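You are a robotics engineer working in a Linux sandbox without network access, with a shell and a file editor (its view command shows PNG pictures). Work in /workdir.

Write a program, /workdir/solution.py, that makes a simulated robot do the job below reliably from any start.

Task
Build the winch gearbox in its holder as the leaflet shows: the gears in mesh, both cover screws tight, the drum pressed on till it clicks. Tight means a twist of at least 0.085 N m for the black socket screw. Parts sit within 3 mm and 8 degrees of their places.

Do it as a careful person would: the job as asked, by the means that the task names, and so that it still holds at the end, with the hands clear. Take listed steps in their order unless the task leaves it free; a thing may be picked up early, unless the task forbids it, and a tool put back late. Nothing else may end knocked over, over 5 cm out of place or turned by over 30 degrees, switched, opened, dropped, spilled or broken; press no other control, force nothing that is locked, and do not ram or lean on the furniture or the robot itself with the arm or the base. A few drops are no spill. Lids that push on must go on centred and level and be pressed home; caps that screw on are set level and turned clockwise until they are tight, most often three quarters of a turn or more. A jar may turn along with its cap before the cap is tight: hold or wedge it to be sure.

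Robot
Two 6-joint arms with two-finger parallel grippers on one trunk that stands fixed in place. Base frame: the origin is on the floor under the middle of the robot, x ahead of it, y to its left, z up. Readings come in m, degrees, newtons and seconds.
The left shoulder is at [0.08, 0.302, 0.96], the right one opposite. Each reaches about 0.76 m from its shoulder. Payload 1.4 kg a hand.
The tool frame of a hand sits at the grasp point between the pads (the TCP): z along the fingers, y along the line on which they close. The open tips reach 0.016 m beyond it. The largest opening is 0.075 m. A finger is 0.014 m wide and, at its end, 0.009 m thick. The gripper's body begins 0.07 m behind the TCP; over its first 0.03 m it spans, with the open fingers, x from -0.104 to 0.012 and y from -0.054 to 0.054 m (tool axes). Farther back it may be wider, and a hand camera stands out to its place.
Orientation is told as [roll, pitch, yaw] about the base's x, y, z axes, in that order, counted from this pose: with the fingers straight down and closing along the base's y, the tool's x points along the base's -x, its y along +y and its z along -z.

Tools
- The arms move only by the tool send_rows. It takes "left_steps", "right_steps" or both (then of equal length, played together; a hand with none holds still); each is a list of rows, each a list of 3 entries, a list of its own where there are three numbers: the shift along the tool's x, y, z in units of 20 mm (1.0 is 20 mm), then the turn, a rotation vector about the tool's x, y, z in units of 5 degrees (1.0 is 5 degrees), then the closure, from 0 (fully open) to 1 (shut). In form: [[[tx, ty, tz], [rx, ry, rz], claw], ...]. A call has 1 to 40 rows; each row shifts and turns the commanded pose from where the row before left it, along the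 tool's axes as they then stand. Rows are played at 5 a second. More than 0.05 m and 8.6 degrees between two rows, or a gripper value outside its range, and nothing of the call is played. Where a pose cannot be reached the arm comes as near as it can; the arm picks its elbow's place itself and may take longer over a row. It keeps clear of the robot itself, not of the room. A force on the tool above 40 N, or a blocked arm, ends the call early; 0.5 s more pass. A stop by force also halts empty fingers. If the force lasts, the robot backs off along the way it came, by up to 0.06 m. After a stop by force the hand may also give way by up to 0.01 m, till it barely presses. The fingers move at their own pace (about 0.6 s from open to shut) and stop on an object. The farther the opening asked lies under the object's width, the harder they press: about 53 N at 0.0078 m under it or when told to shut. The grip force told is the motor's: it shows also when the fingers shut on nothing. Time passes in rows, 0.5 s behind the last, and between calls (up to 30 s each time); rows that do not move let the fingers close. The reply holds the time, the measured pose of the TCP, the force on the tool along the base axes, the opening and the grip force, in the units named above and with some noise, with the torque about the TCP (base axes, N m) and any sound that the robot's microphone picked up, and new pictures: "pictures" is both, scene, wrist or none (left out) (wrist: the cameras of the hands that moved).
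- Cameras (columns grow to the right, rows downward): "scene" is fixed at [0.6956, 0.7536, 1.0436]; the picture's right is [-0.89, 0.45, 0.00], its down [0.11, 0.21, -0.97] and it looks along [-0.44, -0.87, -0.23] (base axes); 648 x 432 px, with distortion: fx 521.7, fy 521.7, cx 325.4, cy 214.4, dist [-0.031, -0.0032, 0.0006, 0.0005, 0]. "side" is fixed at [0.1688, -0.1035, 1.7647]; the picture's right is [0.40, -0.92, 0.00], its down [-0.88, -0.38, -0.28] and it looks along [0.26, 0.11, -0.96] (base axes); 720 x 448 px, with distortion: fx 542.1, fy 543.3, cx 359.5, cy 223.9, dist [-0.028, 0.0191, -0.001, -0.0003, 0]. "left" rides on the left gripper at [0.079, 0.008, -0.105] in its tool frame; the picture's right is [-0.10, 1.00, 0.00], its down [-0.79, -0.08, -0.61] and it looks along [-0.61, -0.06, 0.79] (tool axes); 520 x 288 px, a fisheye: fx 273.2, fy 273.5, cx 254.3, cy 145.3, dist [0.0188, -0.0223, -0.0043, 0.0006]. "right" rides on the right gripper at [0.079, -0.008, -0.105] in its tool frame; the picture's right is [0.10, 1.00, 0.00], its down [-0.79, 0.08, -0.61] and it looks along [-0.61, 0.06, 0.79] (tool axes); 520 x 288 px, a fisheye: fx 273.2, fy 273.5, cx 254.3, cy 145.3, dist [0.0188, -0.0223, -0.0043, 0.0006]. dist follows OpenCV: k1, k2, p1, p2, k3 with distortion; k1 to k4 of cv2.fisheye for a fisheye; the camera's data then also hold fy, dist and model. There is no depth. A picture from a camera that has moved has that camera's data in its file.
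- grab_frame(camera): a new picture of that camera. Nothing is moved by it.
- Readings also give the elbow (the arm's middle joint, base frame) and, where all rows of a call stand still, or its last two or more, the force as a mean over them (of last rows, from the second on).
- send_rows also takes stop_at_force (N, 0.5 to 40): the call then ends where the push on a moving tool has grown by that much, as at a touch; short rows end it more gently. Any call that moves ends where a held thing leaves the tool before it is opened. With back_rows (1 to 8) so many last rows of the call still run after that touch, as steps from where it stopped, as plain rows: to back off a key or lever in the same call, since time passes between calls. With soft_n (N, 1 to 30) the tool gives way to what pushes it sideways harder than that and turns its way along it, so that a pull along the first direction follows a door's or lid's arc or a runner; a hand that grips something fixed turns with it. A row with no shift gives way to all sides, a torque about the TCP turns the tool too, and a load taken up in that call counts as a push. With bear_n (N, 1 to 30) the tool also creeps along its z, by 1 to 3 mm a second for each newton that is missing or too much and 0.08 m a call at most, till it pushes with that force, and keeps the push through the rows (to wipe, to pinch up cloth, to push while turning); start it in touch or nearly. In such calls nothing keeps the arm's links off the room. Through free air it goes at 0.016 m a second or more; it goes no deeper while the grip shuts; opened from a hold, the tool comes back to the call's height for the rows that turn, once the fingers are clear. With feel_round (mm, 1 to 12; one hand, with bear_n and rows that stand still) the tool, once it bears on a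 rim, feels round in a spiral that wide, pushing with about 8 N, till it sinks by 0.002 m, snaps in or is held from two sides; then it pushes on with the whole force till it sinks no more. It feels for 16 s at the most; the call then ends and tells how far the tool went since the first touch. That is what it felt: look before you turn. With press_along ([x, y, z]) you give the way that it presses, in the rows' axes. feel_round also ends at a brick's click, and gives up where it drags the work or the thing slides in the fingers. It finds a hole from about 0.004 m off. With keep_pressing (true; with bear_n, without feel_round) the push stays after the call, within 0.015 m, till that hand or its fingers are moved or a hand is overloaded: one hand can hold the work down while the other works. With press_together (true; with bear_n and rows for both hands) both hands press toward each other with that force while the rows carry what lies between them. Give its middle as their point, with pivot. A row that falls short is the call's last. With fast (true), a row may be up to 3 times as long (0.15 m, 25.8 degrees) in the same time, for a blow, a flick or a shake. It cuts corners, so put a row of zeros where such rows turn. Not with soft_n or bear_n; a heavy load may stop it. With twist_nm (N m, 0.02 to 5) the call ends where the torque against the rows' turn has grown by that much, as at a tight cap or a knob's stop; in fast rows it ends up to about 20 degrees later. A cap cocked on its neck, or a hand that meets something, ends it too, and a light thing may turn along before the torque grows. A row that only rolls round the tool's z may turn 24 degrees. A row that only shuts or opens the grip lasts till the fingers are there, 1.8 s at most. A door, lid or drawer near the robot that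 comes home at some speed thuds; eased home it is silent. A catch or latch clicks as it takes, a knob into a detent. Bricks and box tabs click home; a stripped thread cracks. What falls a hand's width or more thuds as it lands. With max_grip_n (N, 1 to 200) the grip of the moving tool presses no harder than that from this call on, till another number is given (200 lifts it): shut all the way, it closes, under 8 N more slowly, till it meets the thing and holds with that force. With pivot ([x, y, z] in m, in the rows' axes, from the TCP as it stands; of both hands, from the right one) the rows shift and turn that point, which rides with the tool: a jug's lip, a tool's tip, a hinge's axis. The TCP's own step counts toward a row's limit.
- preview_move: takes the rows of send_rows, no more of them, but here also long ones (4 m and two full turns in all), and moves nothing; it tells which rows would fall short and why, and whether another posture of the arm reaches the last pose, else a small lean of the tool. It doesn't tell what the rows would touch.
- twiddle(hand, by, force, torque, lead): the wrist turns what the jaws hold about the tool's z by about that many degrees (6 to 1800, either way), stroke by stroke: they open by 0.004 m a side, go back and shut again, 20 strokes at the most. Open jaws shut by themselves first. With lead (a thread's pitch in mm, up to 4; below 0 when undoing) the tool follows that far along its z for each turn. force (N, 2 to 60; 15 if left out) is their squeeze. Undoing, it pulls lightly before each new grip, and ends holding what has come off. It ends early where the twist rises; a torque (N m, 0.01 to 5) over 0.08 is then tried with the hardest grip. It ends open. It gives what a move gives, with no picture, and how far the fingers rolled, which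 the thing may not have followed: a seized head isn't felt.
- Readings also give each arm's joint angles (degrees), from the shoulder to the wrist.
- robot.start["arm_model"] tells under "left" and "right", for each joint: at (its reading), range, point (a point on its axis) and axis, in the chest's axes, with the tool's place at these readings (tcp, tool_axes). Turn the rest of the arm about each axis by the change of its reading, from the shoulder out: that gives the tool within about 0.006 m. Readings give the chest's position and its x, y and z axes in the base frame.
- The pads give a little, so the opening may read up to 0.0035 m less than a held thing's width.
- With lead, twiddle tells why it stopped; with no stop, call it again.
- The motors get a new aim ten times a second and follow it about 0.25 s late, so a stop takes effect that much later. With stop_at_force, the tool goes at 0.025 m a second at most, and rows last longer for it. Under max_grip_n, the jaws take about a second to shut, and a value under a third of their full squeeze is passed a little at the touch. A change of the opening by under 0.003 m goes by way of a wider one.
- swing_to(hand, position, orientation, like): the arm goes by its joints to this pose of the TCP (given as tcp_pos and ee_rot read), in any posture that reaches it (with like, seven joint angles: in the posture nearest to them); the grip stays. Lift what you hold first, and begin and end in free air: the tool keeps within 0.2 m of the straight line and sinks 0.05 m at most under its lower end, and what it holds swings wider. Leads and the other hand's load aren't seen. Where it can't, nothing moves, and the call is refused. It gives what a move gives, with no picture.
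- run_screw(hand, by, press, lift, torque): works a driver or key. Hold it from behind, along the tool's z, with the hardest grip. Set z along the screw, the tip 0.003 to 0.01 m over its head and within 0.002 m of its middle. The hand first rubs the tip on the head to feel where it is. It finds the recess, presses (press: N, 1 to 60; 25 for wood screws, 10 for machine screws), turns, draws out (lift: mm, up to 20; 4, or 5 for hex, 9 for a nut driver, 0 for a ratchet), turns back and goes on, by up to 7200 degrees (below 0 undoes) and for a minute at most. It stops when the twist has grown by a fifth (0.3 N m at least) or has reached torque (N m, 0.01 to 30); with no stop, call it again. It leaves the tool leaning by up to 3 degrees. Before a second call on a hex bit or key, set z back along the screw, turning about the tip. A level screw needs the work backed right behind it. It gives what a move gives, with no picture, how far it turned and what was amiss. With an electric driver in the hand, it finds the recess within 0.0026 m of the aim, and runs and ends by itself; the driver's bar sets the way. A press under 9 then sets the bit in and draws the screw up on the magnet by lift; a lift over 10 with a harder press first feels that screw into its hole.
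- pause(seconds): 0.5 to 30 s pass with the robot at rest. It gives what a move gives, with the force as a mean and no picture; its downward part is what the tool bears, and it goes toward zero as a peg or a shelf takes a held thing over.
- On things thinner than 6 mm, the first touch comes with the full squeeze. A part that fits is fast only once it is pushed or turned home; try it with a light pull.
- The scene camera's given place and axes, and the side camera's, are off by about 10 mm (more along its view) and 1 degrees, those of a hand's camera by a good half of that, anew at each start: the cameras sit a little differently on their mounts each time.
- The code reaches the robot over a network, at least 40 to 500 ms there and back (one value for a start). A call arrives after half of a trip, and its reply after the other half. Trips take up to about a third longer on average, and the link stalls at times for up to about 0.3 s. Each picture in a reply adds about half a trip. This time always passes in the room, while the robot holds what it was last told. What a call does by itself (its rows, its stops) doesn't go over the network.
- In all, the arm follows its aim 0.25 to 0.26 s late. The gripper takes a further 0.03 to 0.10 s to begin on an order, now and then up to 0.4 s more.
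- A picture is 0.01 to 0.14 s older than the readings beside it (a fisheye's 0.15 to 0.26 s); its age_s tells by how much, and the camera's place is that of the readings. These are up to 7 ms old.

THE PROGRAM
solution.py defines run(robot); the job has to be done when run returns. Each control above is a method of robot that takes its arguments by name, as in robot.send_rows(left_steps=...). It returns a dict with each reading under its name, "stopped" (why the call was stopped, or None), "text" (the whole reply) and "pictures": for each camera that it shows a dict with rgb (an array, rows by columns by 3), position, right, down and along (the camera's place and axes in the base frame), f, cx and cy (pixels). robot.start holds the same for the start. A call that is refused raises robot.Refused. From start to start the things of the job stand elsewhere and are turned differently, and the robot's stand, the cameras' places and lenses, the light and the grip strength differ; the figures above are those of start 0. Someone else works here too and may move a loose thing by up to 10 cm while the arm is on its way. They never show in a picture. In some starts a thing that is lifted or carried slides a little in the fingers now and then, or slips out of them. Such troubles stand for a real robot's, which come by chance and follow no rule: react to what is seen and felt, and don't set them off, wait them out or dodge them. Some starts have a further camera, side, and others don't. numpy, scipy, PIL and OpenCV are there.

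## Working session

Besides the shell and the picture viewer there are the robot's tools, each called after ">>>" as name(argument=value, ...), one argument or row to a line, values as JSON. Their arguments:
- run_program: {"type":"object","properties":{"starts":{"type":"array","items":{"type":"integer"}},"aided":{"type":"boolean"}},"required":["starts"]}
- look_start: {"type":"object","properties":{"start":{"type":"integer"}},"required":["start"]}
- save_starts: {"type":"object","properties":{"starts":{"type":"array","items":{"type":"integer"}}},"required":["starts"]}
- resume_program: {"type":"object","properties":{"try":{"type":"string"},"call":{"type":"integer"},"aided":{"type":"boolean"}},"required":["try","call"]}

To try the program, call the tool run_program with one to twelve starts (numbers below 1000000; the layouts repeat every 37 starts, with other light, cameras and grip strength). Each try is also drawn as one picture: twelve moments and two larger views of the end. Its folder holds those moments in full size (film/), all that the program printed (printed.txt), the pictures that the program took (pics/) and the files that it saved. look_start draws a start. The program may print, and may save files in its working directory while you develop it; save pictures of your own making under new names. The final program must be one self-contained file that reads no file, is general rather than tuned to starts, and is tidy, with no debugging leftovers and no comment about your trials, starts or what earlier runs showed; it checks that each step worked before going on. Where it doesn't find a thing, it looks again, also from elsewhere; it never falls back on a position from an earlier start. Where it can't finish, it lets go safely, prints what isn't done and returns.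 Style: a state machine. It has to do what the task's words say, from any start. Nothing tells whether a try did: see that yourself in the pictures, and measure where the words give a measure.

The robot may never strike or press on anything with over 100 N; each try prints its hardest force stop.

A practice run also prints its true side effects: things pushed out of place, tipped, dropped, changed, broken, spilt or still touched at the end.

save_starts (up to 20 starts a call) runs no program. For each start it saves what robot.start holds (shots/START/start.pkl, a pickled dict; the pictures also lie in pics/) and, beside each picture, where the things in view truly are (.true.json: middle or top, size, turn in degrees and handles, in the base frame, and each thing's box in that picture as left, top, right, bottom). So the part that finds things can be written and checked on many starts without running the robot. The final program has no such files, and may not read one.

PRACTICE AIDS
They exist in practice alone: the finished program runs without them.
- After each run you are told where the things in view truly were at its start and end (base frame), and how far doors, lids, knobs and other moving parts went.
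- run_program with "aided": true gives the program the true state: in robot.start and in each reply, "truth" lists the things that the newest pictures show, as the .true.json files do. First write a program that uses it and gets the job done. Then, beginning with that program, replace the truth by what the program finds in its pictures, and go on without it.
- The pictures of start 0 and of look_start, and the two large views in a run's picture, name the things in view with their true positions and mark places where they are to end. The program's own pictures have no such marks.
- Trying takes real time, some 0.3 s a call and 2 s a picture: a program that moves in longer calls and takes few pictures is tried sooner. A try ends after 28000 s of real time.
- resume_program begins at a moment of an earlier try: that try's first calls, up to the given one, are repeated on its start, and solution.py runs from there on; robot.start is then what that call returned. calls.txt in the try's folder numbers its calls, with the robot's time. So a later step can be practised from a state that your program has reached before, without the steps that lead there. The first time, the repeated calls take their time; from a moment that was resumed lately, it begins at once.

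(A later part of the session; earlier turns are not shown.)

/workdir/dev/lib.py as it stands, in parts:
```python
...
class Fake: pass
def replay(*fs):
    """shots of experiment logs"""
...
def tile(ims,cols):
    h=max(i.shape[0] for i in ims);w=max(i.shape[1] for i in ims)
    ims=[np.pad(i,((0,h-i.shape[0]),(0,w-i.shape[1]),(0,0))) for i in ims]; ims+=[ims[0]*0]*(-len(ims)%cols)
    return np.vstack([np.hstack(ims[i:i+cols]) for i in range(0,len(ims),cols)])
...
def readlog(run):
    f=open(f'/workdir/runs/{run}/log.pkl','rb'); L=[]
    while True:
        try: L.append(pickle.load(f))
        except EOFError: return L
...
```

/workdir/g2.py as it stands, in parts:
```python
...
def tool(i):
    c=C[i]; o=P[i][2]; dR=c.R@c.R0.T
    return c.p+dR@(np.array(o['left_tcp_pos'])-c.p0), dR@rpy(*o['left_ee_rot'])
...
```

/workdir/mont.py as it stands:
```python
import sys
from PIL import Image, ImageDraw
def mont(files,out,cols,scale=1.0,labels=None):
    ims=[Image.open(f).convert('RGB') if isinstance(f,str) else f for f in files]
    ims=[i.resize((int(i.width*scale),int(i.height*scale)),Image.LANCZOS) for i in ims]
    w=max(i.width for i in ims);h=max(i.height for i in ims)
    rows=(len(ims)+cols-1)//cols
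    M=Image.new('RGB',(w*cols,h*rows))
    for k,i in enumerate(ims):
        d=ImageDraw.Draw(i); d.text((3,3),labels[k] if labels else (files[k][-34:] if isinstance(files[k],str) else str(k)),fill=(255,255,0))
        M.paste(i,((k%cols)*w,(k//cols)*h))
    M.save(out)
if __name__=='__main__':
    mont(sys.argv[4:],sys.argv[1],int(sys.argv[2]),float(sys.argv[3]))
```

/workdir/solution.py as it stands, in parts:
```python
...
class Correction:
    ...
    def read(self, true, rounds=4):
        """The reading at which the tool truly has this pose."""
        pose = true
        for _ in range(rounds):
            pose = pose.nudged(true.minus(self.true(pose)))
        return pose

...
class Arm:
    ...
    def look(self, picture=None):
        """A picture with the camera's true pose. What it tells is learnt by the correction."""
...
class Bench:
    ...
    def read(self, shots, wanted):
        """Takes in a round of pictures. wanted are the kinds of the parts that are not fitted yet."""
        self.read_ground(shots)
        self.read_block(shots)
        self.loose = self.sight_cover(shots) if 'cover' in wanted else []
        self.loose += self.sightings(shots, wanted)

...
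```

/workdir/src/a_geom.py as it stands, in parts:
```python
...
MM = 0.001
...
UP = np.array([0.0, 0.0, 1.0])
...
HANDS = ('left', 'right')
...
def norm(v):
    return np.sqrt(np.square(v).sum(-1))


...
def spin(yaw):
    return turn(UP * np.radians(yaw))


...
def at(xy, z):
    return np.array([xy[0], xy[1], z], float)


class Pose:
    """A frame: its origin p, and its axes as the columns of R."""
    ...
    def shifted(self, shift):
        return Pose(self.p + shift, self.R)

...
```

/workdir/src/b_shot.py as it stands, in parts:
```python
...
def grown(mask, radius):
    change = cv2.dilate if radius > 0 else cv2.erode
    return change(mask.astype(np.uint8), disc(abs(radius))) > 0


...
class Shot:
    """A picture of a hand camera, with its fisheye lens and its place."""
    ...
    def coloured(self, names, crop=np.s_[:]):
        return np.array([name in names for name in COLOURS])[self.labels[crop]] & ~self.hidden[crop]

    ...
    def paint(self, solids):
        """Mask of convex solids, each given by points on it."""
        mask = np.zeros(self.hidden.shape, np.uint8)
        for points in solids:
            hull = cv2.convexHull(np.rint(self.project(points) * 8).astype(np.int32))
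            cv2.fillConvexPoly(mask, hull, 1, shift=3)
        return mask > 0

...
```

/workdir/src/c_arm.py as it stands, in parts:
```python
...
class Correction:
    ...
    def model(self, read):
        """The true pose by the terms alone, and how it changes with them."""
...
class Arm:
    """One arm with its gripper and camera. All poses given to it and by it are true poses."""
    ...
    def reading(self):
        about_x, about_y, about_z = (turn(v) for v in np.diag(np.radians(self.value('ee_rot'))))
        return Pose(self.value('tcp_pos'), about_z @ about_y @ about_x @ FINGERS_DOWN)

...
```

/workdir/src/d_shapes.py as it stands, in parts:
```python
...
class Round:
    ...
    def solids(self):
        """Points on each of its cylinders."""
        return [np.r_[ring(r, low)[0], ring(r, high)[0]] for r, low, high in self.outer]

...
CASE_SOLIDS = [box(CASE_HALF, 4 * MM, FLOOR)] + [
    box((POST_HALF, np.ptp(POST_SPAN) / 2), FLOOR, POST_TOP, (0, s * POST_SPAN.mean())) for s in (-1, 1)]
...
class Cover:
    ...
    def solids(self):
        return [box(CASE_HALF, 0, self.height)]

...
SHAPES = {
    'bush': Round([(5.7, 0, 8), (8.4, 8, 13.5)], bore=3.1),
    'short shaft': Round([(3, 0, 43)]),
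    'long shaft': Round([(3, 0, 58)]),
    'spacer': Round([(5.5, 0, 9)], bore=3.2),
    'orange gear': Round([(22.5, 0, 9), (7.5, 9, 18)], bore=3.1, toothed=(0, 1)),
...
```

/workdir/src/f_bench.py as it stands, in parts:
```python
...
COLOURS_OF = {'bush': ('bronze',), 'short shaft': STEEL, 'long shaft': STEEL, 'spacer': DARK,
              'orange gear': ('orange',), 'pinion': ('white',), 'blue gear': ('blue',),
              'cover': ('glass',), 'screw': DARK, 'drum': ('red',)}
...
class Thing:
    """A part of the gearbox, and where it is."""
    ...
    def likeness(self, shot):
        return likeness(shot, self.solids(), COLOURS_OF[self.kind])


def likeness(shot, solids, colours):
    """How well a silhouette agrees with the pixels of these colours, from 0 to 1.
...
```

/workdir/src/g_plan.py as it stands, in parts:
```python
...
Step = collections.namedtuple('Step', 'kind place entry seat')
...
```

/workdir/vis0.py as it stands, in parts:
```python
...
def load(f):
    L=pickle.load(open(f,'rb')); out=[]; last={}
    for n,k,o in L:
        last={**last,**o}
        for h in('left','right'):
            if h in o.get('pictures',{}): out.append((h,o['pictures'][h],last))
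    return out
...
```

```bash
cd /workdir
cat > dev/replay.py <<'E'
import sys,os,pickle,numpy as np
run=sys.argv[1]; d=f'/workdir/runs/{run}'
f=open(d+'/log.pkl','rb'); LOG=[]
while True:
    try: LOG.append(pickle.load(f))
    except EOFError: break
os.makedirs('/tmp/rp_'+run,exist_ok=True); os.chdir('/tmp/rp_'+run)
G={'__name__':'sol'}; exec(compile(open(d+'/solution.py').read(),'sol','exec'),G)
class R:
    class Refused(Exception): pass
    start=LOG[0][2]; i=0
    def __getattr__(s,n):
        def f(**k):
            s.i+=1; assert LOG[s.i][0]==n,(s.i,n); return LOG[s.i][2]
        return f
r=R(); out=[]; look=G['Arm'].look; P=lambda p: p and (p.p.copy(),p.R.copy())
def lk(self,picture=None):
    s=look(self,picture); J=G['JOB']; who=[sys._getframe(i).f_code.co_name for i in (1,2,3)]
    if picture is None:
        pl=J.plan
        out.append(dict(n=r.i,who=who,hand=self.hand,rgb=s.rgb.astype(np.uint8),focal=s.focal,centre=s.centre,dist=s.dist,pose=P(s.pose),tool=P(s.tool),hidden=np.packbits(s.hidden),located=s.located,width=self.width,
            truth=LOG[r.i][2].get('truth'),kind=pl and pl.thing.kind,thing=pl and P(pl.thing.pose),held=P(J.held),case=P(J.bench.case),step=pl and pl.step and tuple(pl.step),level=sys._getframe(1).f_locals.get('level')))
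    return s
G['Arm'].look=lk; G['show']=lambda *a,**k:None
G['run'](r); pickle.dump(dict(shots=out,truth0=LOG[0][2].get('truth')),open(f'/workdir/v/ds_{run}.pkl','wb')); print(run,len(out),r.i,len(LOG))
E
(time python3 dev/replay.py 028_start2 | tail -1) 2>&1 | head -3 & (python3 dev/replay.py 028_start29 | tail -1); wait; python3 dev/replay.py 027_start2 | tail -1
```

```text
028_start2 79 459 460

real	1m37.024s
028_start29 66 402 403
027_start2 19 268 269sol:693: RuntimeWarning: divide by zero encountered in scalar divide
```

```bash
cd /workdir && ls runs/028_start29/my_* | sed 's/.*my_//' | tr '\n' ' '; python3 mont.py v/m.png 5 0.8 runs/028_start29/my_0057* runs/028_start29/my_0140* runs/028_start29/my_029*.png runs/028_start29/my_03[0-9]*.png
```

```text
0037_0.png 0041_1.png 0044_2.png 0046_3.png 0057_4.png 0067_5.png 0069_6.png 0072_7.png 0074_8.png 0076_9.png 0087_10.png 0097_11.png 0099_12.png 0102_13.png 0106_14.png 0108_15.png 0140_16.png 0148_17.png 0151_18.png 0160_19.png 0188_20.png 0214_21.png 0222_22.png 0224_23.png 0238_24.png 0248_25.png 0250_26.png 0256_27.png 0262_28.png 0268_29.png 0274_30.png 0280_31.png 0288_32.png 0290_33.png 0292_34.png 0295_35.png 0308_36.png 0311_37.png 0315_38.png 0317_39.png 0317_40.png 0323_41.png 0329_42.png 0334_43.png 0344_44.png 0348_45.png 0352_46.png 0356_47.png 0358_48.png 0358_49.png 0367_50.png 0369_51.png 0373_52.png 0375_53.png 0377_54.png 0387_55.png 
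```

View /workdir/v/m.png

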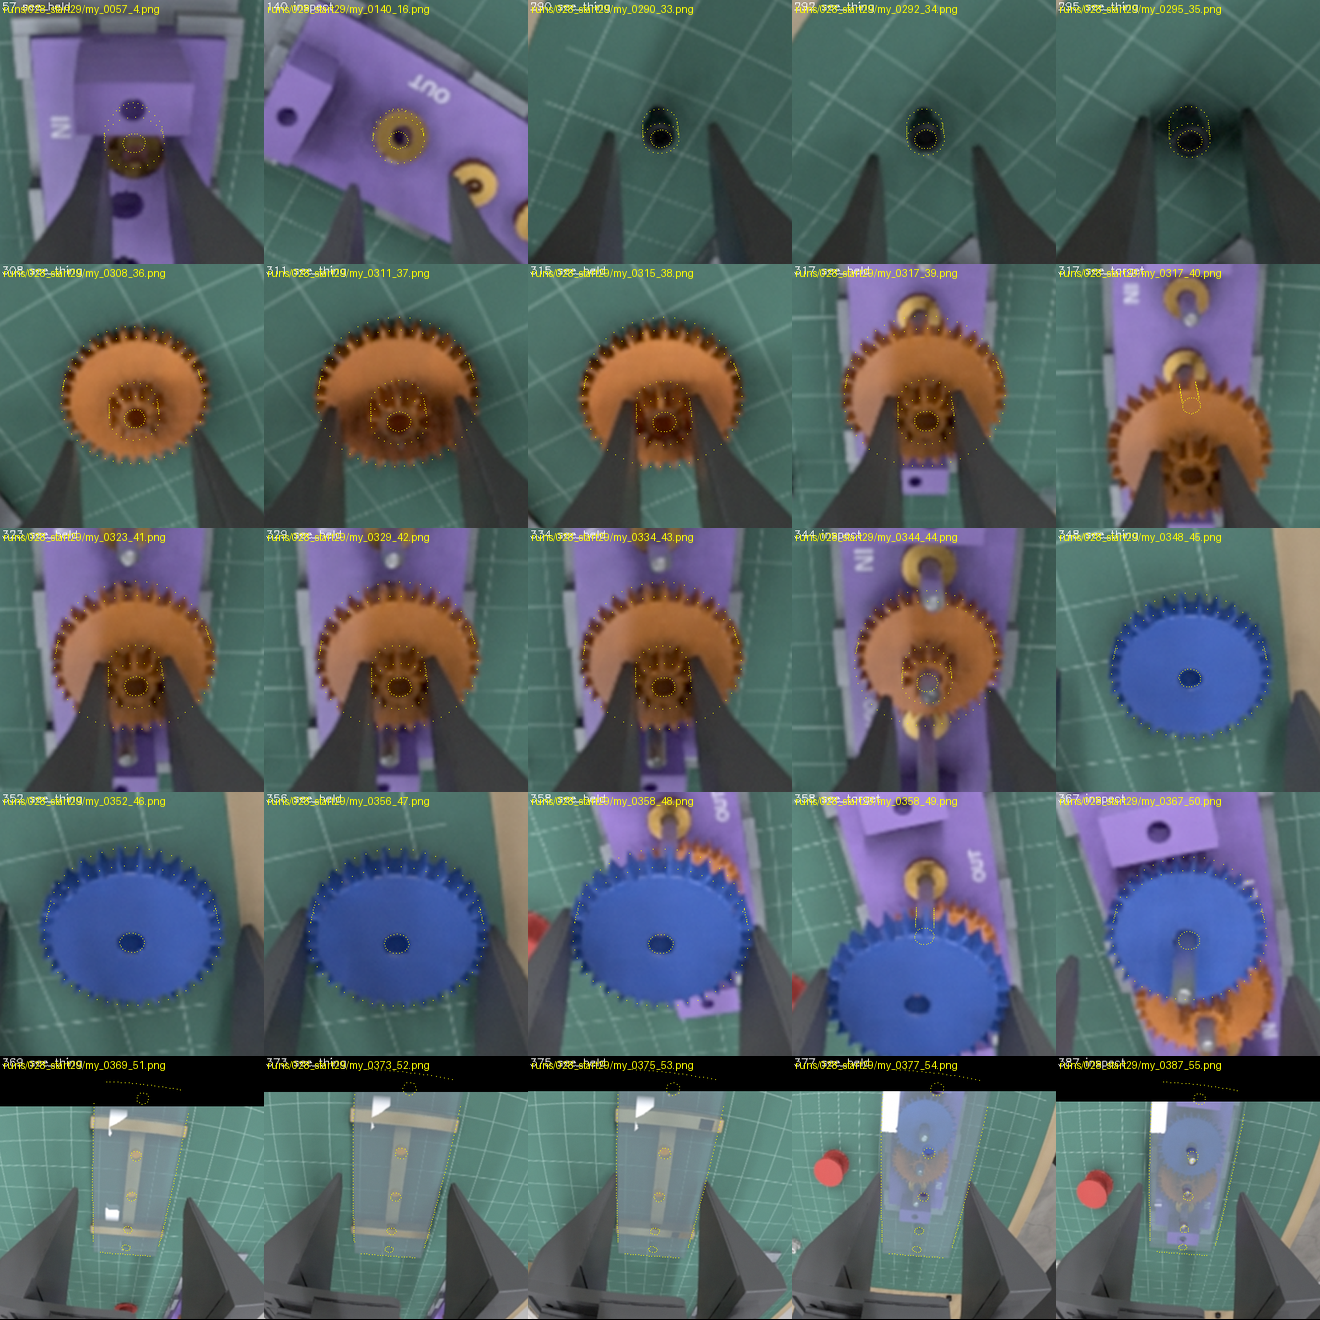

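```bash
cd /workdir/dev && cat > t_slide.py <<'E'
from lib import *
import os
for run in sys.argv[1:]:
    L=readlog(run); r=Fake(); r.start=L[0][2]
    if 'left' not in r.start.get('pictures',{}): r.start=pickle.load(open('/workdir/shots/0/start.pkl','rb'))
    A={h:Arm(r,h) for h in HANDS}; cur={}
    for i,(n,k,o) in enumerate(L[1:],1):
        for h in HANDS:
            a=A[h]
            if h+'_tcp_pos' in o: a.reply=o
            if a.reply.get(h+'_gripper_force',0)<20 or a.width<.002:
                if cur.get(h): print(run,*cur[h]); 
                cur[h]=None; continue
            if h in o.get('pictures',{}) and o.get('truth'):
                T=a.correction.model(a.reading())[0]; c=[t for t in o['truth'] if norm(np.array(t['centre'])-T.p)<.06 and 'case' not in t['name'] and 'rest' not in t['name'] and 'block' not in t['name']]
                if not cur.get(h):
                    if not c: continue
                    t=min(c,key=lambda t:norm(np.array(t['centre'])-(T@np.array([0,0,.02]))))
                    cur[h]=[t['name'][-12:]]
                c=[t for t in c if t['name'][-12:]==cur[h][0]]
                if c:
                    t=min(c,key=lambda t:norm(np.array(t['centre'])-(T@np.array([0,0,.02]))))
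                    cur[h].append(f"{(t['centre'][2]-T.p[2])*1e3:.0f}/{t.get('tilt','')}")
E
python3 t_slide.py 020_start0 021_start0 023_start0 024_start0 025_start0 027_start2 028_start2 028_start29 2>&1 | cut -c1-150
```

```text
020_start0 bronze bush -14/0 -14/0 -14/0 -14/1
020_start0 bronze bush -16/0 -13/0 -13/0 -14/1
020_start0 bronze bush -17/0 -19/0 -20/0 -20/1
Traceback (most recent call last):
  File "/workdir/dev/t_slide.py", line 6, in <module>
    A={h:Arm(r,h) for h in HANDS}; cur={}
         ~~~^^^^^
  File "src", line 527, in __init__
KeyError: 'right'
```

```bash
cd /workdir/dev && sed -i "s/if 'left' not in r.start.get('pictures',{})/if len(r.start.get('pictures',{}))<3/" t_slide.py && python3 t_slide.py 021_start0 023_start0 024_start0 025_start0 027_start2 028_start2 028_start29 2>&1 | cut -c1-150
```

```text
021_start0  steel shaft -34/6
021_start0  steel shaft -23/0 -25/0 -25/0 -26/0
021_start0  steel shaft -31/0 -31/1 -31/1 -32/2
021_start0 black spacer -12/0 -15/1 -15/1 -14/1
021_start0  double gear -12/1 -12/2 -12/2 -13/4
021_start0 white pinion -16/0 -16/1 -16/1 -17/1
021_start0  output gear -12/0 -12/0 -12/0 -12/0
023_start0  double gear -11/0
023_start0  double gear -17/1 -16/1 -16/1 -16/1
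023_start0 white pinion -16/1 -15/2 -15/2 -16/1
023_start0  output gear -14/0 -13/1 -14/1 -14/1
025_start0  steel shaft -28/0 -31/1 -31/1 -30/1
025_start0 earbox cover -4/0 -4/1 -4/1
025_start0 socket screw -16/1 -17/1
025_start0 socket screw -16/0 -18/0
025_start0 d winch drum -12/0 -10/1 -9/1
027_start2 bronze bush -15/0 -16/1
027_start2 bronze bush -18/1 -17/1
027_start2 bronze bush -16/1 -20/1 -20/2 -19/2
028_start2 bronze bush -16/0 -16/1
028_start2 bronze bush -17/0 -17/0
028_start2 bronze bush -18/0 -17/0
028_start2 bronze bush -20/1 -19/1
028_start2  steel shaft -23/1 -26/1
028_start2  steel shaft -22/1 -24/1
028_start2  steel shaft -32/1 -33/0
028_start2 black spacer -13/0 -12/0
028_start2  double gear -13/0 -15/1
028_start2 white pinion -17/0 -18/1
028_start2  output gear -12/0 -12/0
028_start29 bronze bush -17/0 -13/1 -14/1
028_start29 bronze bush -10/0 -13/1 -15/1
028_start29 bronze bush -11/0 -16/0
028_start29  steel shaft -22/0 -22/0
028_start29  steel shaft -20/0 -22/0
028_start29  steel shaft -26/0 -30/1 -30/1 -30/1 -30/1 -30/1 -30/0
028_start29  double gear -15/1 -14/1 -14/1 -14/1 -14/1
028_start29  output gear -15/0 -13/1
028_start29 earbox cover -12/0 -14/1
```

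```bash
cd /workdir/dev && cat > ds.py <<'E'
from lib import *
NAMES={'bush':'bush','short shaft':'short steel','long shaft':'long steel','spacer':'spacer','orange gear':'orange','pinion':'pinion','blue gear':'blue','cover':'gearbox cover','screw':'socket screw','drum':'drum','case':'gearbox case'}
def load(*runs):
    out=[]
    for run in runs:
        D=pickle.load(open(f'/workdir/v/ds_{run}.pkl','rb')); S=[]
        for d in D['shots']:
            s=Shot.__new__(Shot); s.__dict__=dict(d); s.rgb=d['rgb'].astype(np.float32); s.hidden=np.unpackbits(d['hidden']).reshape(288,520)>0; s.mat_colour=np.array([62.,104,92]); s.run=run
            for k in ('pose','tool','thing','held','case'): setattr(s,k,d[k] and Pose(*d[k]))
            s.step=d['step'] and Step(*d['step']); S.append(s)
        c0=[np.array(t['centre'])-s.case.p for s in S for t in s.truth or [] if 'gearbox case' in t['name'] and s.case]
        shift=at(np.round(np.median(c0,0),3),0)
        for s in S: s.shift=shift
        out+=S
    return out
def true_of(s,kind,near):
    c=[t for t in s.truth or [] if NAMES[kind] in t['name']]
    if not c: return None
    t=min(c,key=lambda t:norm(np.array(t['centre'])-s.shift-near))
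    return np.array(t['centre'])-s.shift-UP*(SHAPES[kind].height/2), t['tilt']
def mm(v): return np.round(np.asarray(v)*1e3,1)
E
cat > t_held.py <<'E'
from ds import *
for s in load('028_start2','028_start29'):
    if s.who[0]=='see_held' and 'shaft' not in s.kind:
        p=s.tool@s.held; t=true_of(s,s.kind,p.p)
        sc=[Thing(s.kind,p.shifted(UP*z*MM)).likeness(s)[0] for z in range(-8,9,2)]
        print(s.run[-7:],s.n,s.who[1][:6],s.kind[:6],'true-prior',t and mm((t[0]-p.p)@spin(s.tool.yaw)),' '.join(f'{v*100:2.0f}' for v in sc))
    if s.who[0]=='inspect' and 'shaft' not in s.kind:
        p=s.case@Pose([0,s.step.place,s.step.seat]); t=true_of(s,s.kind,p.p)
        sc=[Thing(s.kind,p.shifted(UP*z*MM)).likeness(s)[0] for z in range(-4,13,2)]
        print(s.run[-7:],s.n,'INSPECT',s.kind[:6],'true-seat',t and (mm(t[0]-p.p),t[1]),' '.join(f'{v*100:2.0f}' for v in sc))
E
python3 t_held.py
```

```text
_start2 45 grip bush true-prior [-4.1  3.9  0.4] 51 62 71 81 90 89 82 74 65
_start2 47 carry bush true-prior [-5.3  0.2  0.4] 11 16 23 32 36 36 35 34 33
_start2 57 INSPECT bush true-seat (array([-0.2,  7. ,  0.3]), 0)  7  9  9  9  8  8  7  7  7
_start2 66 grip bush true-prior [-3.6  2.3  0.6] 32 36 44 56 70 72 68 59 45
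_start2 68 carry bush true-prior [-5.8  2.9 -0.9] 15 21 30 39 41 40 39 38 36
_start2 78 INSPECT bush true-seat (array([0.3, 6.9, 0.3]), 0) 44 46 45 43 42 39 34 25 19
_start2 86 grip bush true-prior [-5.6  0.8  0.1] 35 40 47 57 62 58 52 48 46
_start2 88 set_do bush true-prior [-6.3  1.2  0.2] 63 68 77 88 95 92 84 74 64
_start2 105 grip bush true-prior [7.1 3.8 1.7] 18 27 37 49 62 75 83 84 74
_start2 107 carry bush true-prior [4.7 1.7 1.1]  7 10 15 23 33 37 40 40 37
_start2 117 INSPECT bush true-seat (array([-0.4,  4.6,  0.3]), 0) 33 37 38 37 35 32 28 21 13
_start2 234 grip spacer true-prior [4.4 2.7 1.3] 20 33 50 66 83 90 74 67 58
_start2 236 carry spacer true-prior [1.5 6.1 0.1] 16 27 42 63 80 86 66 55 39
_start2 245 INSPECT spacer true-seat (array([15.7, 16.7, -5. ]), 90)  7  6  7  9 10  9 11  9  7
_start2 275 grip orange true-prior [1.3 6.  0.3] 74 76 77 78 78 77 76 76 76
_start2 277 carry orange true-prior [ 8.2  1.2 -0. ] 74 76 77 78 77 77 76 75 75
_start2 303 INSPECT orange true-seat (array([-0.2,  4.8,  3.5]), 4) 87 86 85 83 83 81 80 79 78
_start2 329 INSPECT orange true-seat (array([-0.2,  4.8,  3.5]), 4) 87 86 85 85 84 83 82 81 80
_start2 338 grip pinion true-prior [-0.4  5.2  0.7] 28 30 33 37 41 45 47 51 54
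_start2 340 carry pinion true-prior [ 9.5 -0.1 -0.4] 29 31 33 35 38 42 48 53 56
_start2 368 INSPECT pinion true-seat (array([-3.1,  7.7, 19.5]), 28) 11 13 14 15 16 17 19 21 23
_start2 392 grip blue g true-prior [7.8 0.4 1.1] 82 84 86 89 92 94 93 92 90
_start2 394 carry blue g true-prior [ 6.5  1.1 -0.4] 83 85 89 90 90 89 87 85 83
_start2 419 INSPECT blue g true-seat (array([-1.1, -5.3, -0. ]), 18) 69 66 64 62 60 56 52 48 44
start29 44 grip bush true-prior [ 1.3 -0.7  0.7] 38 46 57 66 75 86 90 85 76
start29 46 carry bush true-prior [ 0.6 -0.1  0.2] 15 21 29 40 45 44 43 42 40
start29 57 twist_ bush true-prior [ 0.4 -0.   0.1]  6  9 15 22 24 23 23 22 21
start29 67 INSPECT bush true-seat (array([0.6, 0.5, 0.3]), 0)  7  9  9  8  8  8  7  7  7
start29 74 grip bush true-prior [2.1 0.  0.7] 49 61 68 75 86 92 92 87 78
start29 76 carry bush true-prior [-0.4 -0.8  0.5] 18 23 33 42 41 40 39 38 36
start29 87 twist_ bush true-prior [ 0.4 -0.8  0.2] 14 20 29 38 37 36 35 34 33
start29 97 INSPECT bush true-seat (array([-0.4, -0.6,  0.3]), 0) 43 45 46 43 41 39 35 28 20
start29 106 grip bush true-prior [ 0.7 -0.4  0.5] 45 55 62 72 79 78 73 66 64
start29 108 carry bush true-prior [-0.3 -0.3  0.1] 15 20 29 39 40 39 40 41 38
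start29 140 INSPECT bush true-seat (array([-1.9, -1.4,  4.2]), 29) 63 62 57 50 41 33 25 19 15
start29 315 grip orange true-prior [-0.3 -0.   0.2] 79 83 84 85 85 85 84 83 81
start29 317 carry orange true-prior [ 1.2 -0.7  0.4] 75 77 78 78 78 78 78 77 77
start29 323 thread orange true-prior [ 1.5 -0.4 -1.4] 74 75 76 75 75 75 75 75 76
start29 329 thread orange true-prior [ 0.3 -0.6  0.6] 73 75 76 76 76 76 76 76 77
start29 334 thread orange true-prior [ 0.4 -0.5  0.3] 73 75 76 77 77 77 78 78 79
start29 344 INSPECT orange true-seat (array([1.1, 0.8, 0.5]), 0) 75 75 74 74 73 73 73 72 71
start29 356 grip blue g true-prior [ 0.5 -0.   0.9] 80 82 85 90 94 95 93 90 86
start29 358 carry blue g true-prior [-0.3 -0.7  0.1] 78 81 85 88 88 88 86 85 82
start29 367 INSPECT blue g true-seat (array([ 1.1, -0.3, -1. ]), 7) 87 86 86 84 83 80 75 71 68
start29 375 grip cover true-prior [-0.1  0.5 -0.1] 93 94 95 96 97 97 95 93 91
start29 377 carry cover true-prior [-0.1  0.4 -0.4] 49 51 53 56 56 54 53 51 49
start29 387 INSPECT cover true-seat (array([ 1. , -0.3, -0. ]), 0) 19 20 20 19 19 19 18 18 18
```

```bash
cd /workdir/dev && python3 - <<'E'
s=open('ds.py').read()
s=s.replace("np.median(c0,0)","np.mean(c0[:12],0)").replace("np.round(np.mean(c0[:12],0),3)","np.mean(c0[:12],0)")
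open('ds.py','w').write(s)
E
cat > t_lab.py <<'E'
from ds import *
pal=np.array([(0,120,100),(230,200,150),(200,160,90),(150,200,255),(255,255,255),(128,128,128),(0,0,0),(200,200,0),(255,120,0),(255,0,0),(0,0,255),(160,60,220)],np.uint8)
ims=[]
for s in load('028_start2','028_start29'):
    if (s.run[-1],s.n) in [('2',68),('2',78),('2',236),('2',340),('9',46),('9',317),('9',344),('9',387)]:
        c=np.s_[40:200,160:350]; l=pal[s.labels]; l[s.hidden]//=3
        ims+= [cv2.resize(((s.rgb[c]/255)**.75*255).astype(np.uint8),None,fx=1.6,fy=1.6),cv2.resize(l[c],None,fx=1.6,fy=1.6,interpolation=0)]
        print(s.mat_colour)
sv('../v/m.png',tile(ims,4))
E
python3 t_lab.py
```

```text
[48. 88. 82.]
[50. 91. 84.]
[ 66. 108.  96.]
[59. 99. 86.]
[51. 85. 77.]
[56. 93. 84.]
[52. 87. 78.]
[ 70. 108.  99.]
```

View /workdir/v/m.png

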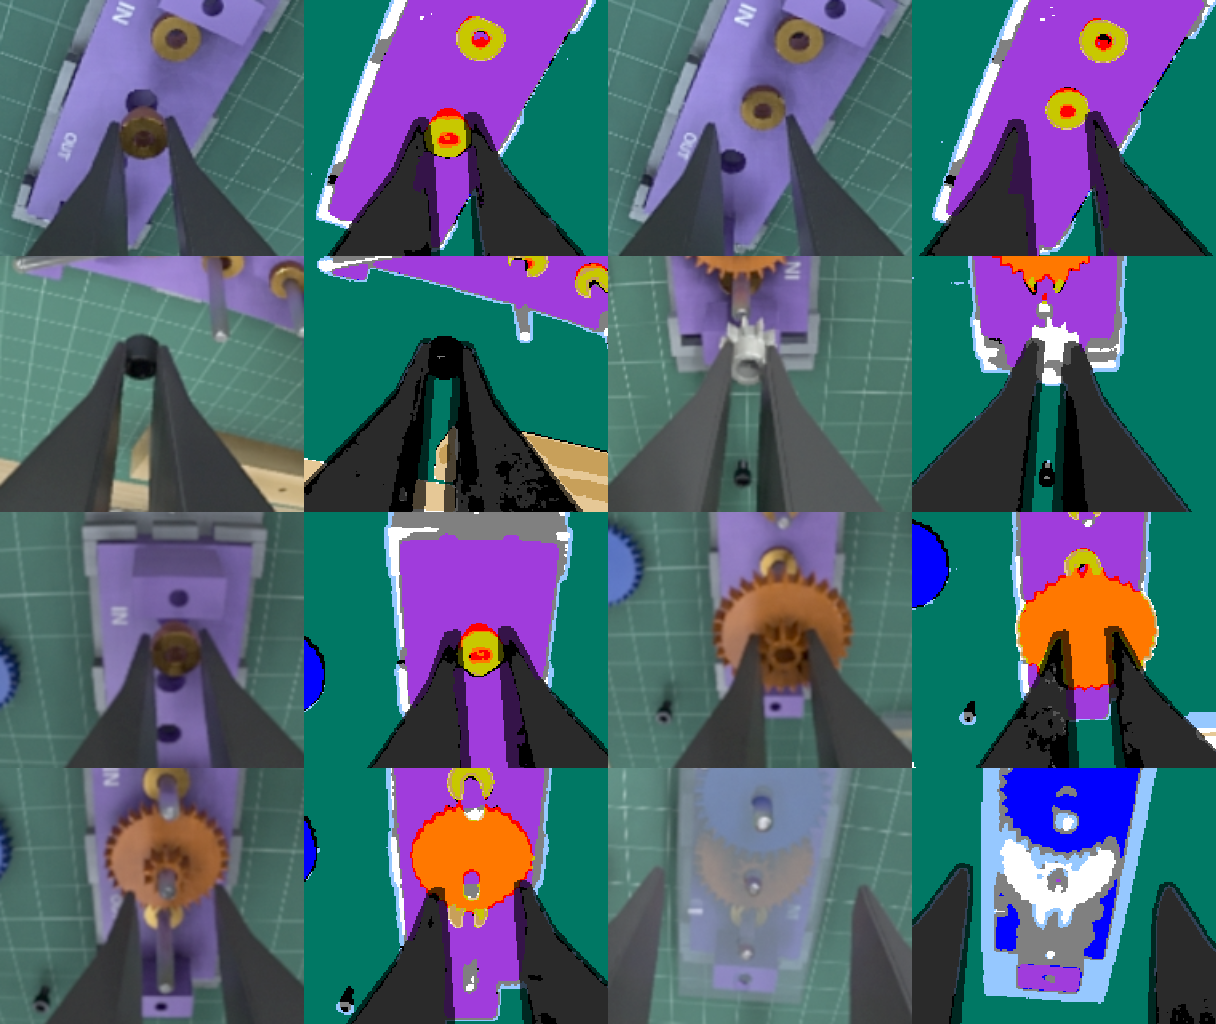

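```bash
cd /workdir/dev && cat > t_held.py <<'E'
from ds import *
WARM=('bronze','orange','red','beech')
C2=dict(COLOURS_OF,bush=WARM); C2['orange gear']=WARM
def overlap(shot,solids,own,region):
    inside=shot.paint(solids)&region
    return (inside&own).sum()/max((inside|(own&region)).sum(),1), inside.sum()
def profile(s,kind,poses,cut=0):
    sol=lambda p:[p@np.c_[q[:,:2],np.maximum(q[:,2],cut)] for q in SHAPES[kind].solids() if q[:,2].max()>cut]
    region=grown(s.paint([q for p in poses for q in sol(p)]),3)&~s.hidden; own=s.coloured(C2[kind])
    return [overlap(s,sol(p),own,region)[0] for p in poses], region.sum()
for s in load('028_start2','028_start29'):
    if s.who[0]=='see_held':
        p=s.tool@s.held; t=true_of(s,s.kind,p.p)
        if 'shaft' in s.kind: continue
        sc,n=profile(s,s.kind,[p.shifted(UP*z*MM) for z in range(-8,9,2)])
        print(s.run[-3:],s.n,s.who[1][:6],s.kind[:6],'t-p',t and mm((t[0]-p.p)@spin(s.tool.yaw)),' '.join(f'{v*100:2.0f}' for v in sc))
for s in load('028_start2','028_start29'):
    if s.who[0]=='inspect':
        p=s.case@Pose([0,s.step.place,s.step.seat]); t=true_of(s,s.kind,p.p)
        s.hidden|=s.paint([s.case@q for q in CASE_SOLIDS[1:]]) if s.kind in('bush','spacer') else False
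        cut=.008 if s.kind=='bush' else SHAPES[s.kind].height-.01 if 'shaft' in s.kind else 0
        sc,n=profile(s,s.kind,[p.shifted(UP*z*MM) for z in range(-4,17,2)],cut)
        print(s.run[-3:],s.n,'INSP',s.kind[:6],'t-s',t and (mm(t[0]-p.p),t[1]),' '.join(f'{v*100:2.0f}' for v in sc),n)
E
python3 t_held.py
```

```text
rt2 45 grip bush t-p [0.5 0.3 0.4] 49 57 66 76 84 83 82 76 67
rt2 47 carry bush t-p [0.5 0.  0.4] 53 61 70 81 86 85 84 74 64
rt2 66 grip bush t-p [ 1.6 -0.2  0.6] 49 56 65 74 86 90 87 79 69
rt2 68 carry bush t-p [-0.5  0.4 -0.9] 56 65 74 84 84 83 79 69 60
rt2 86 grip bush t-p [0.3 0.6 0.1] 54 61 70 81 89 87 81 72 63
rt2 88 set_do bush t-p [-0.7 -0.5  0.2] 52 60 69 80 85 85 82 72 63
rt2 105 grip bush t-p [ 3.1 -0.5  1.7] 24 31 38 47 57 69 81 82 78
rt2 107 carry bush t-p [-0.7 -0.5  1.1] 37 46 55 65 78 86 82 72 60
rt2 234 grip spacer t-p [-0.4 -0.6  1.3] 28 36 47 62 81 90 74 58 46
rt2 236 carry spacer t-p [0.6 0.3 0.1] 27 36 47 63 80 86 66 50 39
rt2 275 grip orange t-p [1.8 0.2 0.3] 77 80 83 84 83 83 82 82 81
rt2 277 carry orange t-p [ 2.4  0.  -0. ] 75 77 78 80 79 78 77 75 74
rt2 338 grip pinion t-p [ 1.2 -0.4  0.7] 33 34 34 35 36 37 39 40 41
rt2 340 carry pinion t-p [ 3.7 -1.2 -0.4] 35 36 36 38 40 43 46 49 50
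rt2 392 grip blue g t-p [ 2.  -0.6  1.1] 74 78 82 86 88 88 87 86 84
rt2 394 carry blue g t-p [ 1.1 -1.1 -0.4] 80 84 87 88 87 86 84 83 80
t29 44 grip bush t-p [ 1.  -0.5  0.7] 41 48 56 65 75 85 85 83 77
t29 46 carry bush t-p [0.4 0.1 0.2] 53 61 71 80 84 83 80 72 62
t29 57 twist_ bush t-p [0.2 0.2 0.1] 31 38 46 53 55 54 53 53 52
t29 74 grip bush t-p [ 1.8 -0.1  0.7] 41 48 56 65 75 85 86 84 78
t29 76 carry bush t-p [-0.6 -0.5  0.5] 57 66 76 83 81 80 76 66 57
t29 87 twist_ bush t-p [ 0.2 -0.6  0.2] 57 66 76 84 83 81 76 67 58
t29 106 grip bush t-p [ 0.5 -0.2  0.5] 58 66 75 85 94 90 80 70 62
t29 108 carry bush t-p [-0.  -0.2  0.1] 55 64 74 83 83 81 77 68 58
t29 315 grip orange t-p [-0.2  0.3  0.2] 77 81 84 85 84 84 84 84 83
t29 317 carry orange t-p [ 1.  -0.5  0.4] 79 82 84 83 81 80 79 78 76
t29 323 thread orange t-p [ 1.3 -0.2 -1.4] 77 80 81 81 81 80 80 80 79
t29 329 thread orange t-p [ 0.  -0.4  0.6] 76 79 82 82 82 82 82 82 80
t29 334 thread orange t-p [ 0.2 -0.3  0.3] 75 79 81 82 82 82 82 82 81
t29 356 grip blue g t-p [ 0.8 -0.1  0.9] 71 76 81 86 89 89 88 86 83
t29 358 carry blue g t-p [-0.  -0.7  0.1] 74 79 84 87 87 86 85 83 80
t29 375 grip cover t-p [ 0.1  0.3 -0.1] 70 72 74 75 76 76 75 73 72
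t29 377 carry cover t-p [ 0.1  0.3 -0.4] 41 43 45 46 47 46 46 45 44
rt2 57 INSP bush t-s (array([0.3, 1.1, 0.3]), 0) 79 78 66 57 49 44 39 36 33 31 28 1022
rt2 78 INSP bush t-s (array([0.7, 1.1, 0.3]), 0) 74 80 79 78 71 63 54 46 39 32 26 1494
rt2 117 INSP bush t-s (array([ 0. , -1.2,  0.3]), 0) 60 67 67 60 50 41 32 26 22 20 18 2144
rt2 148 INSP short  t-s (array([-0.9,  1.2,  0. ]), 0) 21 24 23 24 23 23 22 20 15 10  3 625
rt2 187 INSP short  t-s (array([ 1.1, -3.6, 14. ]), 0)  0  0  0  0  0  0  1  6 10 17 22 574
rt2 224 INSP long s t-s (array([ -0.8, -19.8,   2.5]), 52) 38 38 35 33 32 30 28 26 24 23 21 579
rt2 245 INSP spacer t-s (array([16.2, 10.9, -5. ]), 90) 15 15 16 18 20 20 22 19 16 16 15 1669
rt2 303 INSP orange t-s (array([ 0.2, -1. ,  3.5]), 4) 91 92 91 90 89 87 85 83 80 78 75 7492
rt2 329 INSP orange t-s (array([ 0.2, -1. ,  3.5]), 4) 91 91 91 90 89 87 85 83 81 78 75 7672
rt2 368 INSP pinion t-s (array([-2.7,  1.9, 19.5]), 28) 16 18 19 20 22 23 25 27 29 32 36 1480
rt2 419 INSP blue g t-s (array([ -0.7, -11.1,  -0. ]), 18) 70 66 63 60 57 54 51 48 46 43 41 10157
t29 67 INSP bush t-s (array([0.8, 0.8, 0.3]), 0) 79 83 74 64 57 51 45 41 38 35 31 1091
t29 97 INSP bush t-s (array([-0.2, -0.3,  0.3]), 0) 71 78 78 77 73 64 56 48 40 33 27 1684
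t29 140 INSP bush t-s (array([-1.7, -1.1,  4.2]), 29) 75 74 68 60 53 46 39 33 28 24 21 1550
t29 160 INSP short  t-s (array([ 0.5,  0.4, -0. ]), 0) 18 26 29 29 29 28 28 26 23 15  9 659
t29 188 INSP short  t-s (array([ 0.5,  0.5, -0. ]), 0) 15 19 21 22 21 20 21 20 19 16 10 633
t29 214 INSP short  t-s (array([ 0.4,  0.2, -0. ]), 0) 13 23 27 27 27 27 26 25 22 14  6 804
t29 238 INSP short  t-s (array([0.3, 1.1, 0. ]), 0) 20 24 24 24 24 23 22 20 14  8  3 665
t29 288 INSP long s t-s (array([0.2, 1.1, 0.5]), 0) 31 33 33 32 30 26 21 16 15 15 17 659
t29 344 INSP orange t-s (array([1.2, 1.1, 0.5]), 0) 78 78 79 79 79 78 76 74 71 68 65 6457
t29 367 INSP blue g t-s (array([ 1.3,  0. , -1. ]), 7) 84 83 82 80 78 75 71 66 62 58 54 8933
t29 387 INSP cover t-s (array([ 1.2, -0.1, -0. ]), 0) 20 21 21 21 21 21 21 21 21 21 21 23033
```

```bash
cd /workdir && cut -c1-170 runs/028_start2/log.txt | awk '$1>=260 && $1<=395' | grep "see_\|sink\|set_opening\|plan" | grep -v "see_case" | head -60; python3 mont.py v/m.png 5 0.8 runs/028_start2/my_02[67]*.png runs/028_start2/my_03[0-9]*.png
```

```text
 260  460.5       see_thing [ 241.6 -270.3  740. ] d [ 0.   0.   0.  -0.1  0.5 -0. ] share 0.25  ([0.342, -0.275, 0.749], 0, 29.0)
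 261  462.1          recover set_opening 2 [ 241.6 -272.8  784.3] F [ 2.  1. -1.] w 32.10 
 267  478.0    plan orange gear [ 332.2 -284.3  740. ] right (0, 0, 0) 32.00 goal [320.2 -51.8 761.5] 84 step 9.53
 269  483.8       see_thing [ 332.3 -285.8  740. ] d [ 0.   0.   0.  -0.1 -1.1  0. ] share 0.31  ([0.342, -0.275, 0.749], 0, 29.0)
 272  486.8       see_thing [ 332.1 -285.5  740. ] d [ 0.   0.   0.  -0.4 -1.1  0. ] share 0.31  ([0.342, -0.275, 0.749], 0, 29.0)
 274  489.4          grip set_opening 2 [ 333.4 -285.2  765.6] F [-2. -0.  1.] w 15.60 
 275  489.4       see_held [ 330.4 -286.   740. ] d [ 0.1 -0.2  0.  -1.2  0.   0. ] share 0.36  ([0.343, -0.276, 0.749], 0, 29.0)
 277  495.9       see_held [320.1 -49.9 822.5] d [-1.1  0.2 -0.  -0.1 -0.7  4.5] share 0.50  ([0.33, -0.037, 0.827], 1, 113.0)
 277  495.9       see_target [320.2 -51.9 748.1] d [ 0.  -0.1 -0.  -0.1 -0.   0. ] share 0.35  ([0.33, -0.037, 0.827], 1, 113.0)
 282  503.2          sink shift 6 [319.1 -53.2 783.1] F [-3. -2. -0.] w 15.50 
 283  506.1          sink shift 17 [318.7 -54.2 773.1] F [-3. -2.  0.] w 15.50 
 286  510.4          sink shift 12 [320.2 -53.5 772.7] F [-2. -3.  1.] w 15.50 
 291  516.8          sink shift 12 [320.9 -53.1 772.6] F [-2. -3.  2.] w 15.50 
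 296  523.3          sink shift 11 [320.3 -53.6 772.4] F [-2. -2.  2.] w 15.50 
 301  528.6          let_go set_opening 2 [320.7 -51.2 774.6] F [-0. -0. -1.] w 24.60 
 308  536.9          take_again set_opening 2 [320.6 -49.  791. ] F [1. 2. 1.] w 15.80 
 309  538.4          sink shift 5 [319.9 -51.9 764.4] F [-2. -2.  0.] w 15.80 
 314  544.4          sink shift 6 [319.9 -52.9 763.5] F [-2. -1.  5.] w 15.80 
 315  545.9          sink shift 4 [319.7 -52.8 764. ] F [ 1. -1.  2.] w 15.80 
 320  552.0          sink shift 6 [320.4 -52.7 764.2] F [1. 3. 2.] w 15.80 
 325  558.0          sink shift 6 [320.1 -51.5 763.2] F [-1. -1.  7.] w 15.80 
 326  559.5          sink shift 4 [320.1 -51.6 762.4] F [ 0.  1. 16.] w 15.80 
 327  560.8          let_go set_opening 2 [320.5 -52.1 761.5] F [ 0.  2. 14.] w 25.20 
 329  562.4    plan pinion [277.4 127.8 740. ] right (-12, 0, 0) 25.00 goal [320.2 -21.8 761.5] 84 step 8.67
 331  569.2       see_thing [275.8 128.7 740. ] d [ 0.   0.   0.  -1.3  0.1  0. ] share 0.49  ([0.286, 0.139, 0.749], 0, -178.0)
 334  572.4       see_thing [275.7 129.1 740. ] d [ 0.   0.   0.  -1.1 -1.  -0. ] share 0.41  ([0.286, 0.139, 0.749], 0, -178.0)
 337  576.0          grip set_opening 2 [277.8 130.2 767.4] F [-0. -0.  0.] w 9.10 
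 338  576.0       see_held [272.8 132.  740. ] d [-0.1 -0.4 -0.  -2.5  1.2 -0. ] share 0.34  ([0.286, 0.14, 0.749], 0, -178.0)
 340  581.9       see_held [315.9 -22.8 793.2] d [ 1.6 -0.2 -0.   0.1 -0.4 -6.2] share 0.37  ([0.327, -0.009, 0.808], 1, -82.0)
 340  581.9       see_target [320.  -21.7 749.4] d [-0.1  0.2 -0.  -0.1  0.   0. ] share 0.51  ([0.327, -0.009, 0.808], 1, -82.0)
 345  588.3          sink shift 7 [320.7 -22.4 785.3] F [-1.  0.  3.] w 9.00 
 346  589.9          sink shift 19 [320.3 -25.6 785.9] F [-3. -2.  2.] w 9.00 
 351  596.2          sink shift 21 [321.8 -24.9 786.4] F [ 0. -0.  1.] w 9.00 
 356  604.0          sink shift 21 [321.4 -22.  777.9] F [0. 1. 2.] w 9.00 
 361  610.8          sink shift 16 [321.5 -22.3 778.6] F [0. 4. 3.] w 8.80 
 366  616.5          let_go set_opening 2 [321.  -20.1 782.3] F [-0. -0. -1.] w 17.90 
 373  625.0          take_again set_opening 2 [321.6 -23.2 798. ] F [-1.  0. 11.] w 15.60 
 374  626.5          recover set_opening 2 [319.5 -25.2 798. ] F [-1. -2. 10.] w 24.80 
 380  644.6    plan pinion [ 392.5 -248.1  756. ] right (12, 0, 0) 25.00 goal [320.1 -21.7 761.5] 84 step 9.54
 382  651.7       see_thing [ 393.3 -251.6  756. ] d [ 0.   0.   0.   1.1 -3.7 -0. ] share 0.15  ([0.305, -0.006, 0.766], 4, 54.0)
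 383  653.2          recover set_opening 2 [ 394.  -245.9  800.5] F [-2. -0.  1.] w 25.10 
 384  654.5          recover set_opening 2 [ 393.9 -245.9  800.5] F [-0.  0.  1.] w 50.40 
 384  654.5    plan blue gear [ 239.2 -161.3  740. ] right (84, 0, 0) 62.00 goal [320.1 -81.7 770.5] 72 step 10.17
 386  660.2       see_thing [ 238.5 -162.2  740. ] d [ 0.   0.   0.  -0.5 -0.6 -0. ] share 0.32  ([0.249, -0.152, 0.744], 0, 162.0)
 389  663.3       see_thing [ 238.3 -161.9  740. ] d [ 0.   0.   0.  -0.6 -0.3  0. ] share 0.27  ([0.249, -0.152, 0.744], 0, 162.0)
 391  666.0          grip set_opening 2 [ 238.5 -160.5  757.9] F [-1. -0.  1.] w 45.90 
 392  666.0       see_held [ 237.5 -161.5  740. ] d [ 0.6 -0.   0.  -0.1  1.3 -0. ] share 0.35  ([0.248, -0.151, 0.745], 0, 162.0)
 394  670.0       see_held [319.1 -81.6 834.4] d [ 0.5 -0.1  0.  -0.  -0.   0.5] share 0.35  ([0.33, -0.071, 0.838], 0, 151.0)
 394  670.0       see_target [320.3 -81.8 749.2] d [ 0.2  1.1  0.   0.2 -0.   0. ] share 0.22  ([0.33, -0.071, 0.838], 0, 151.0)
```

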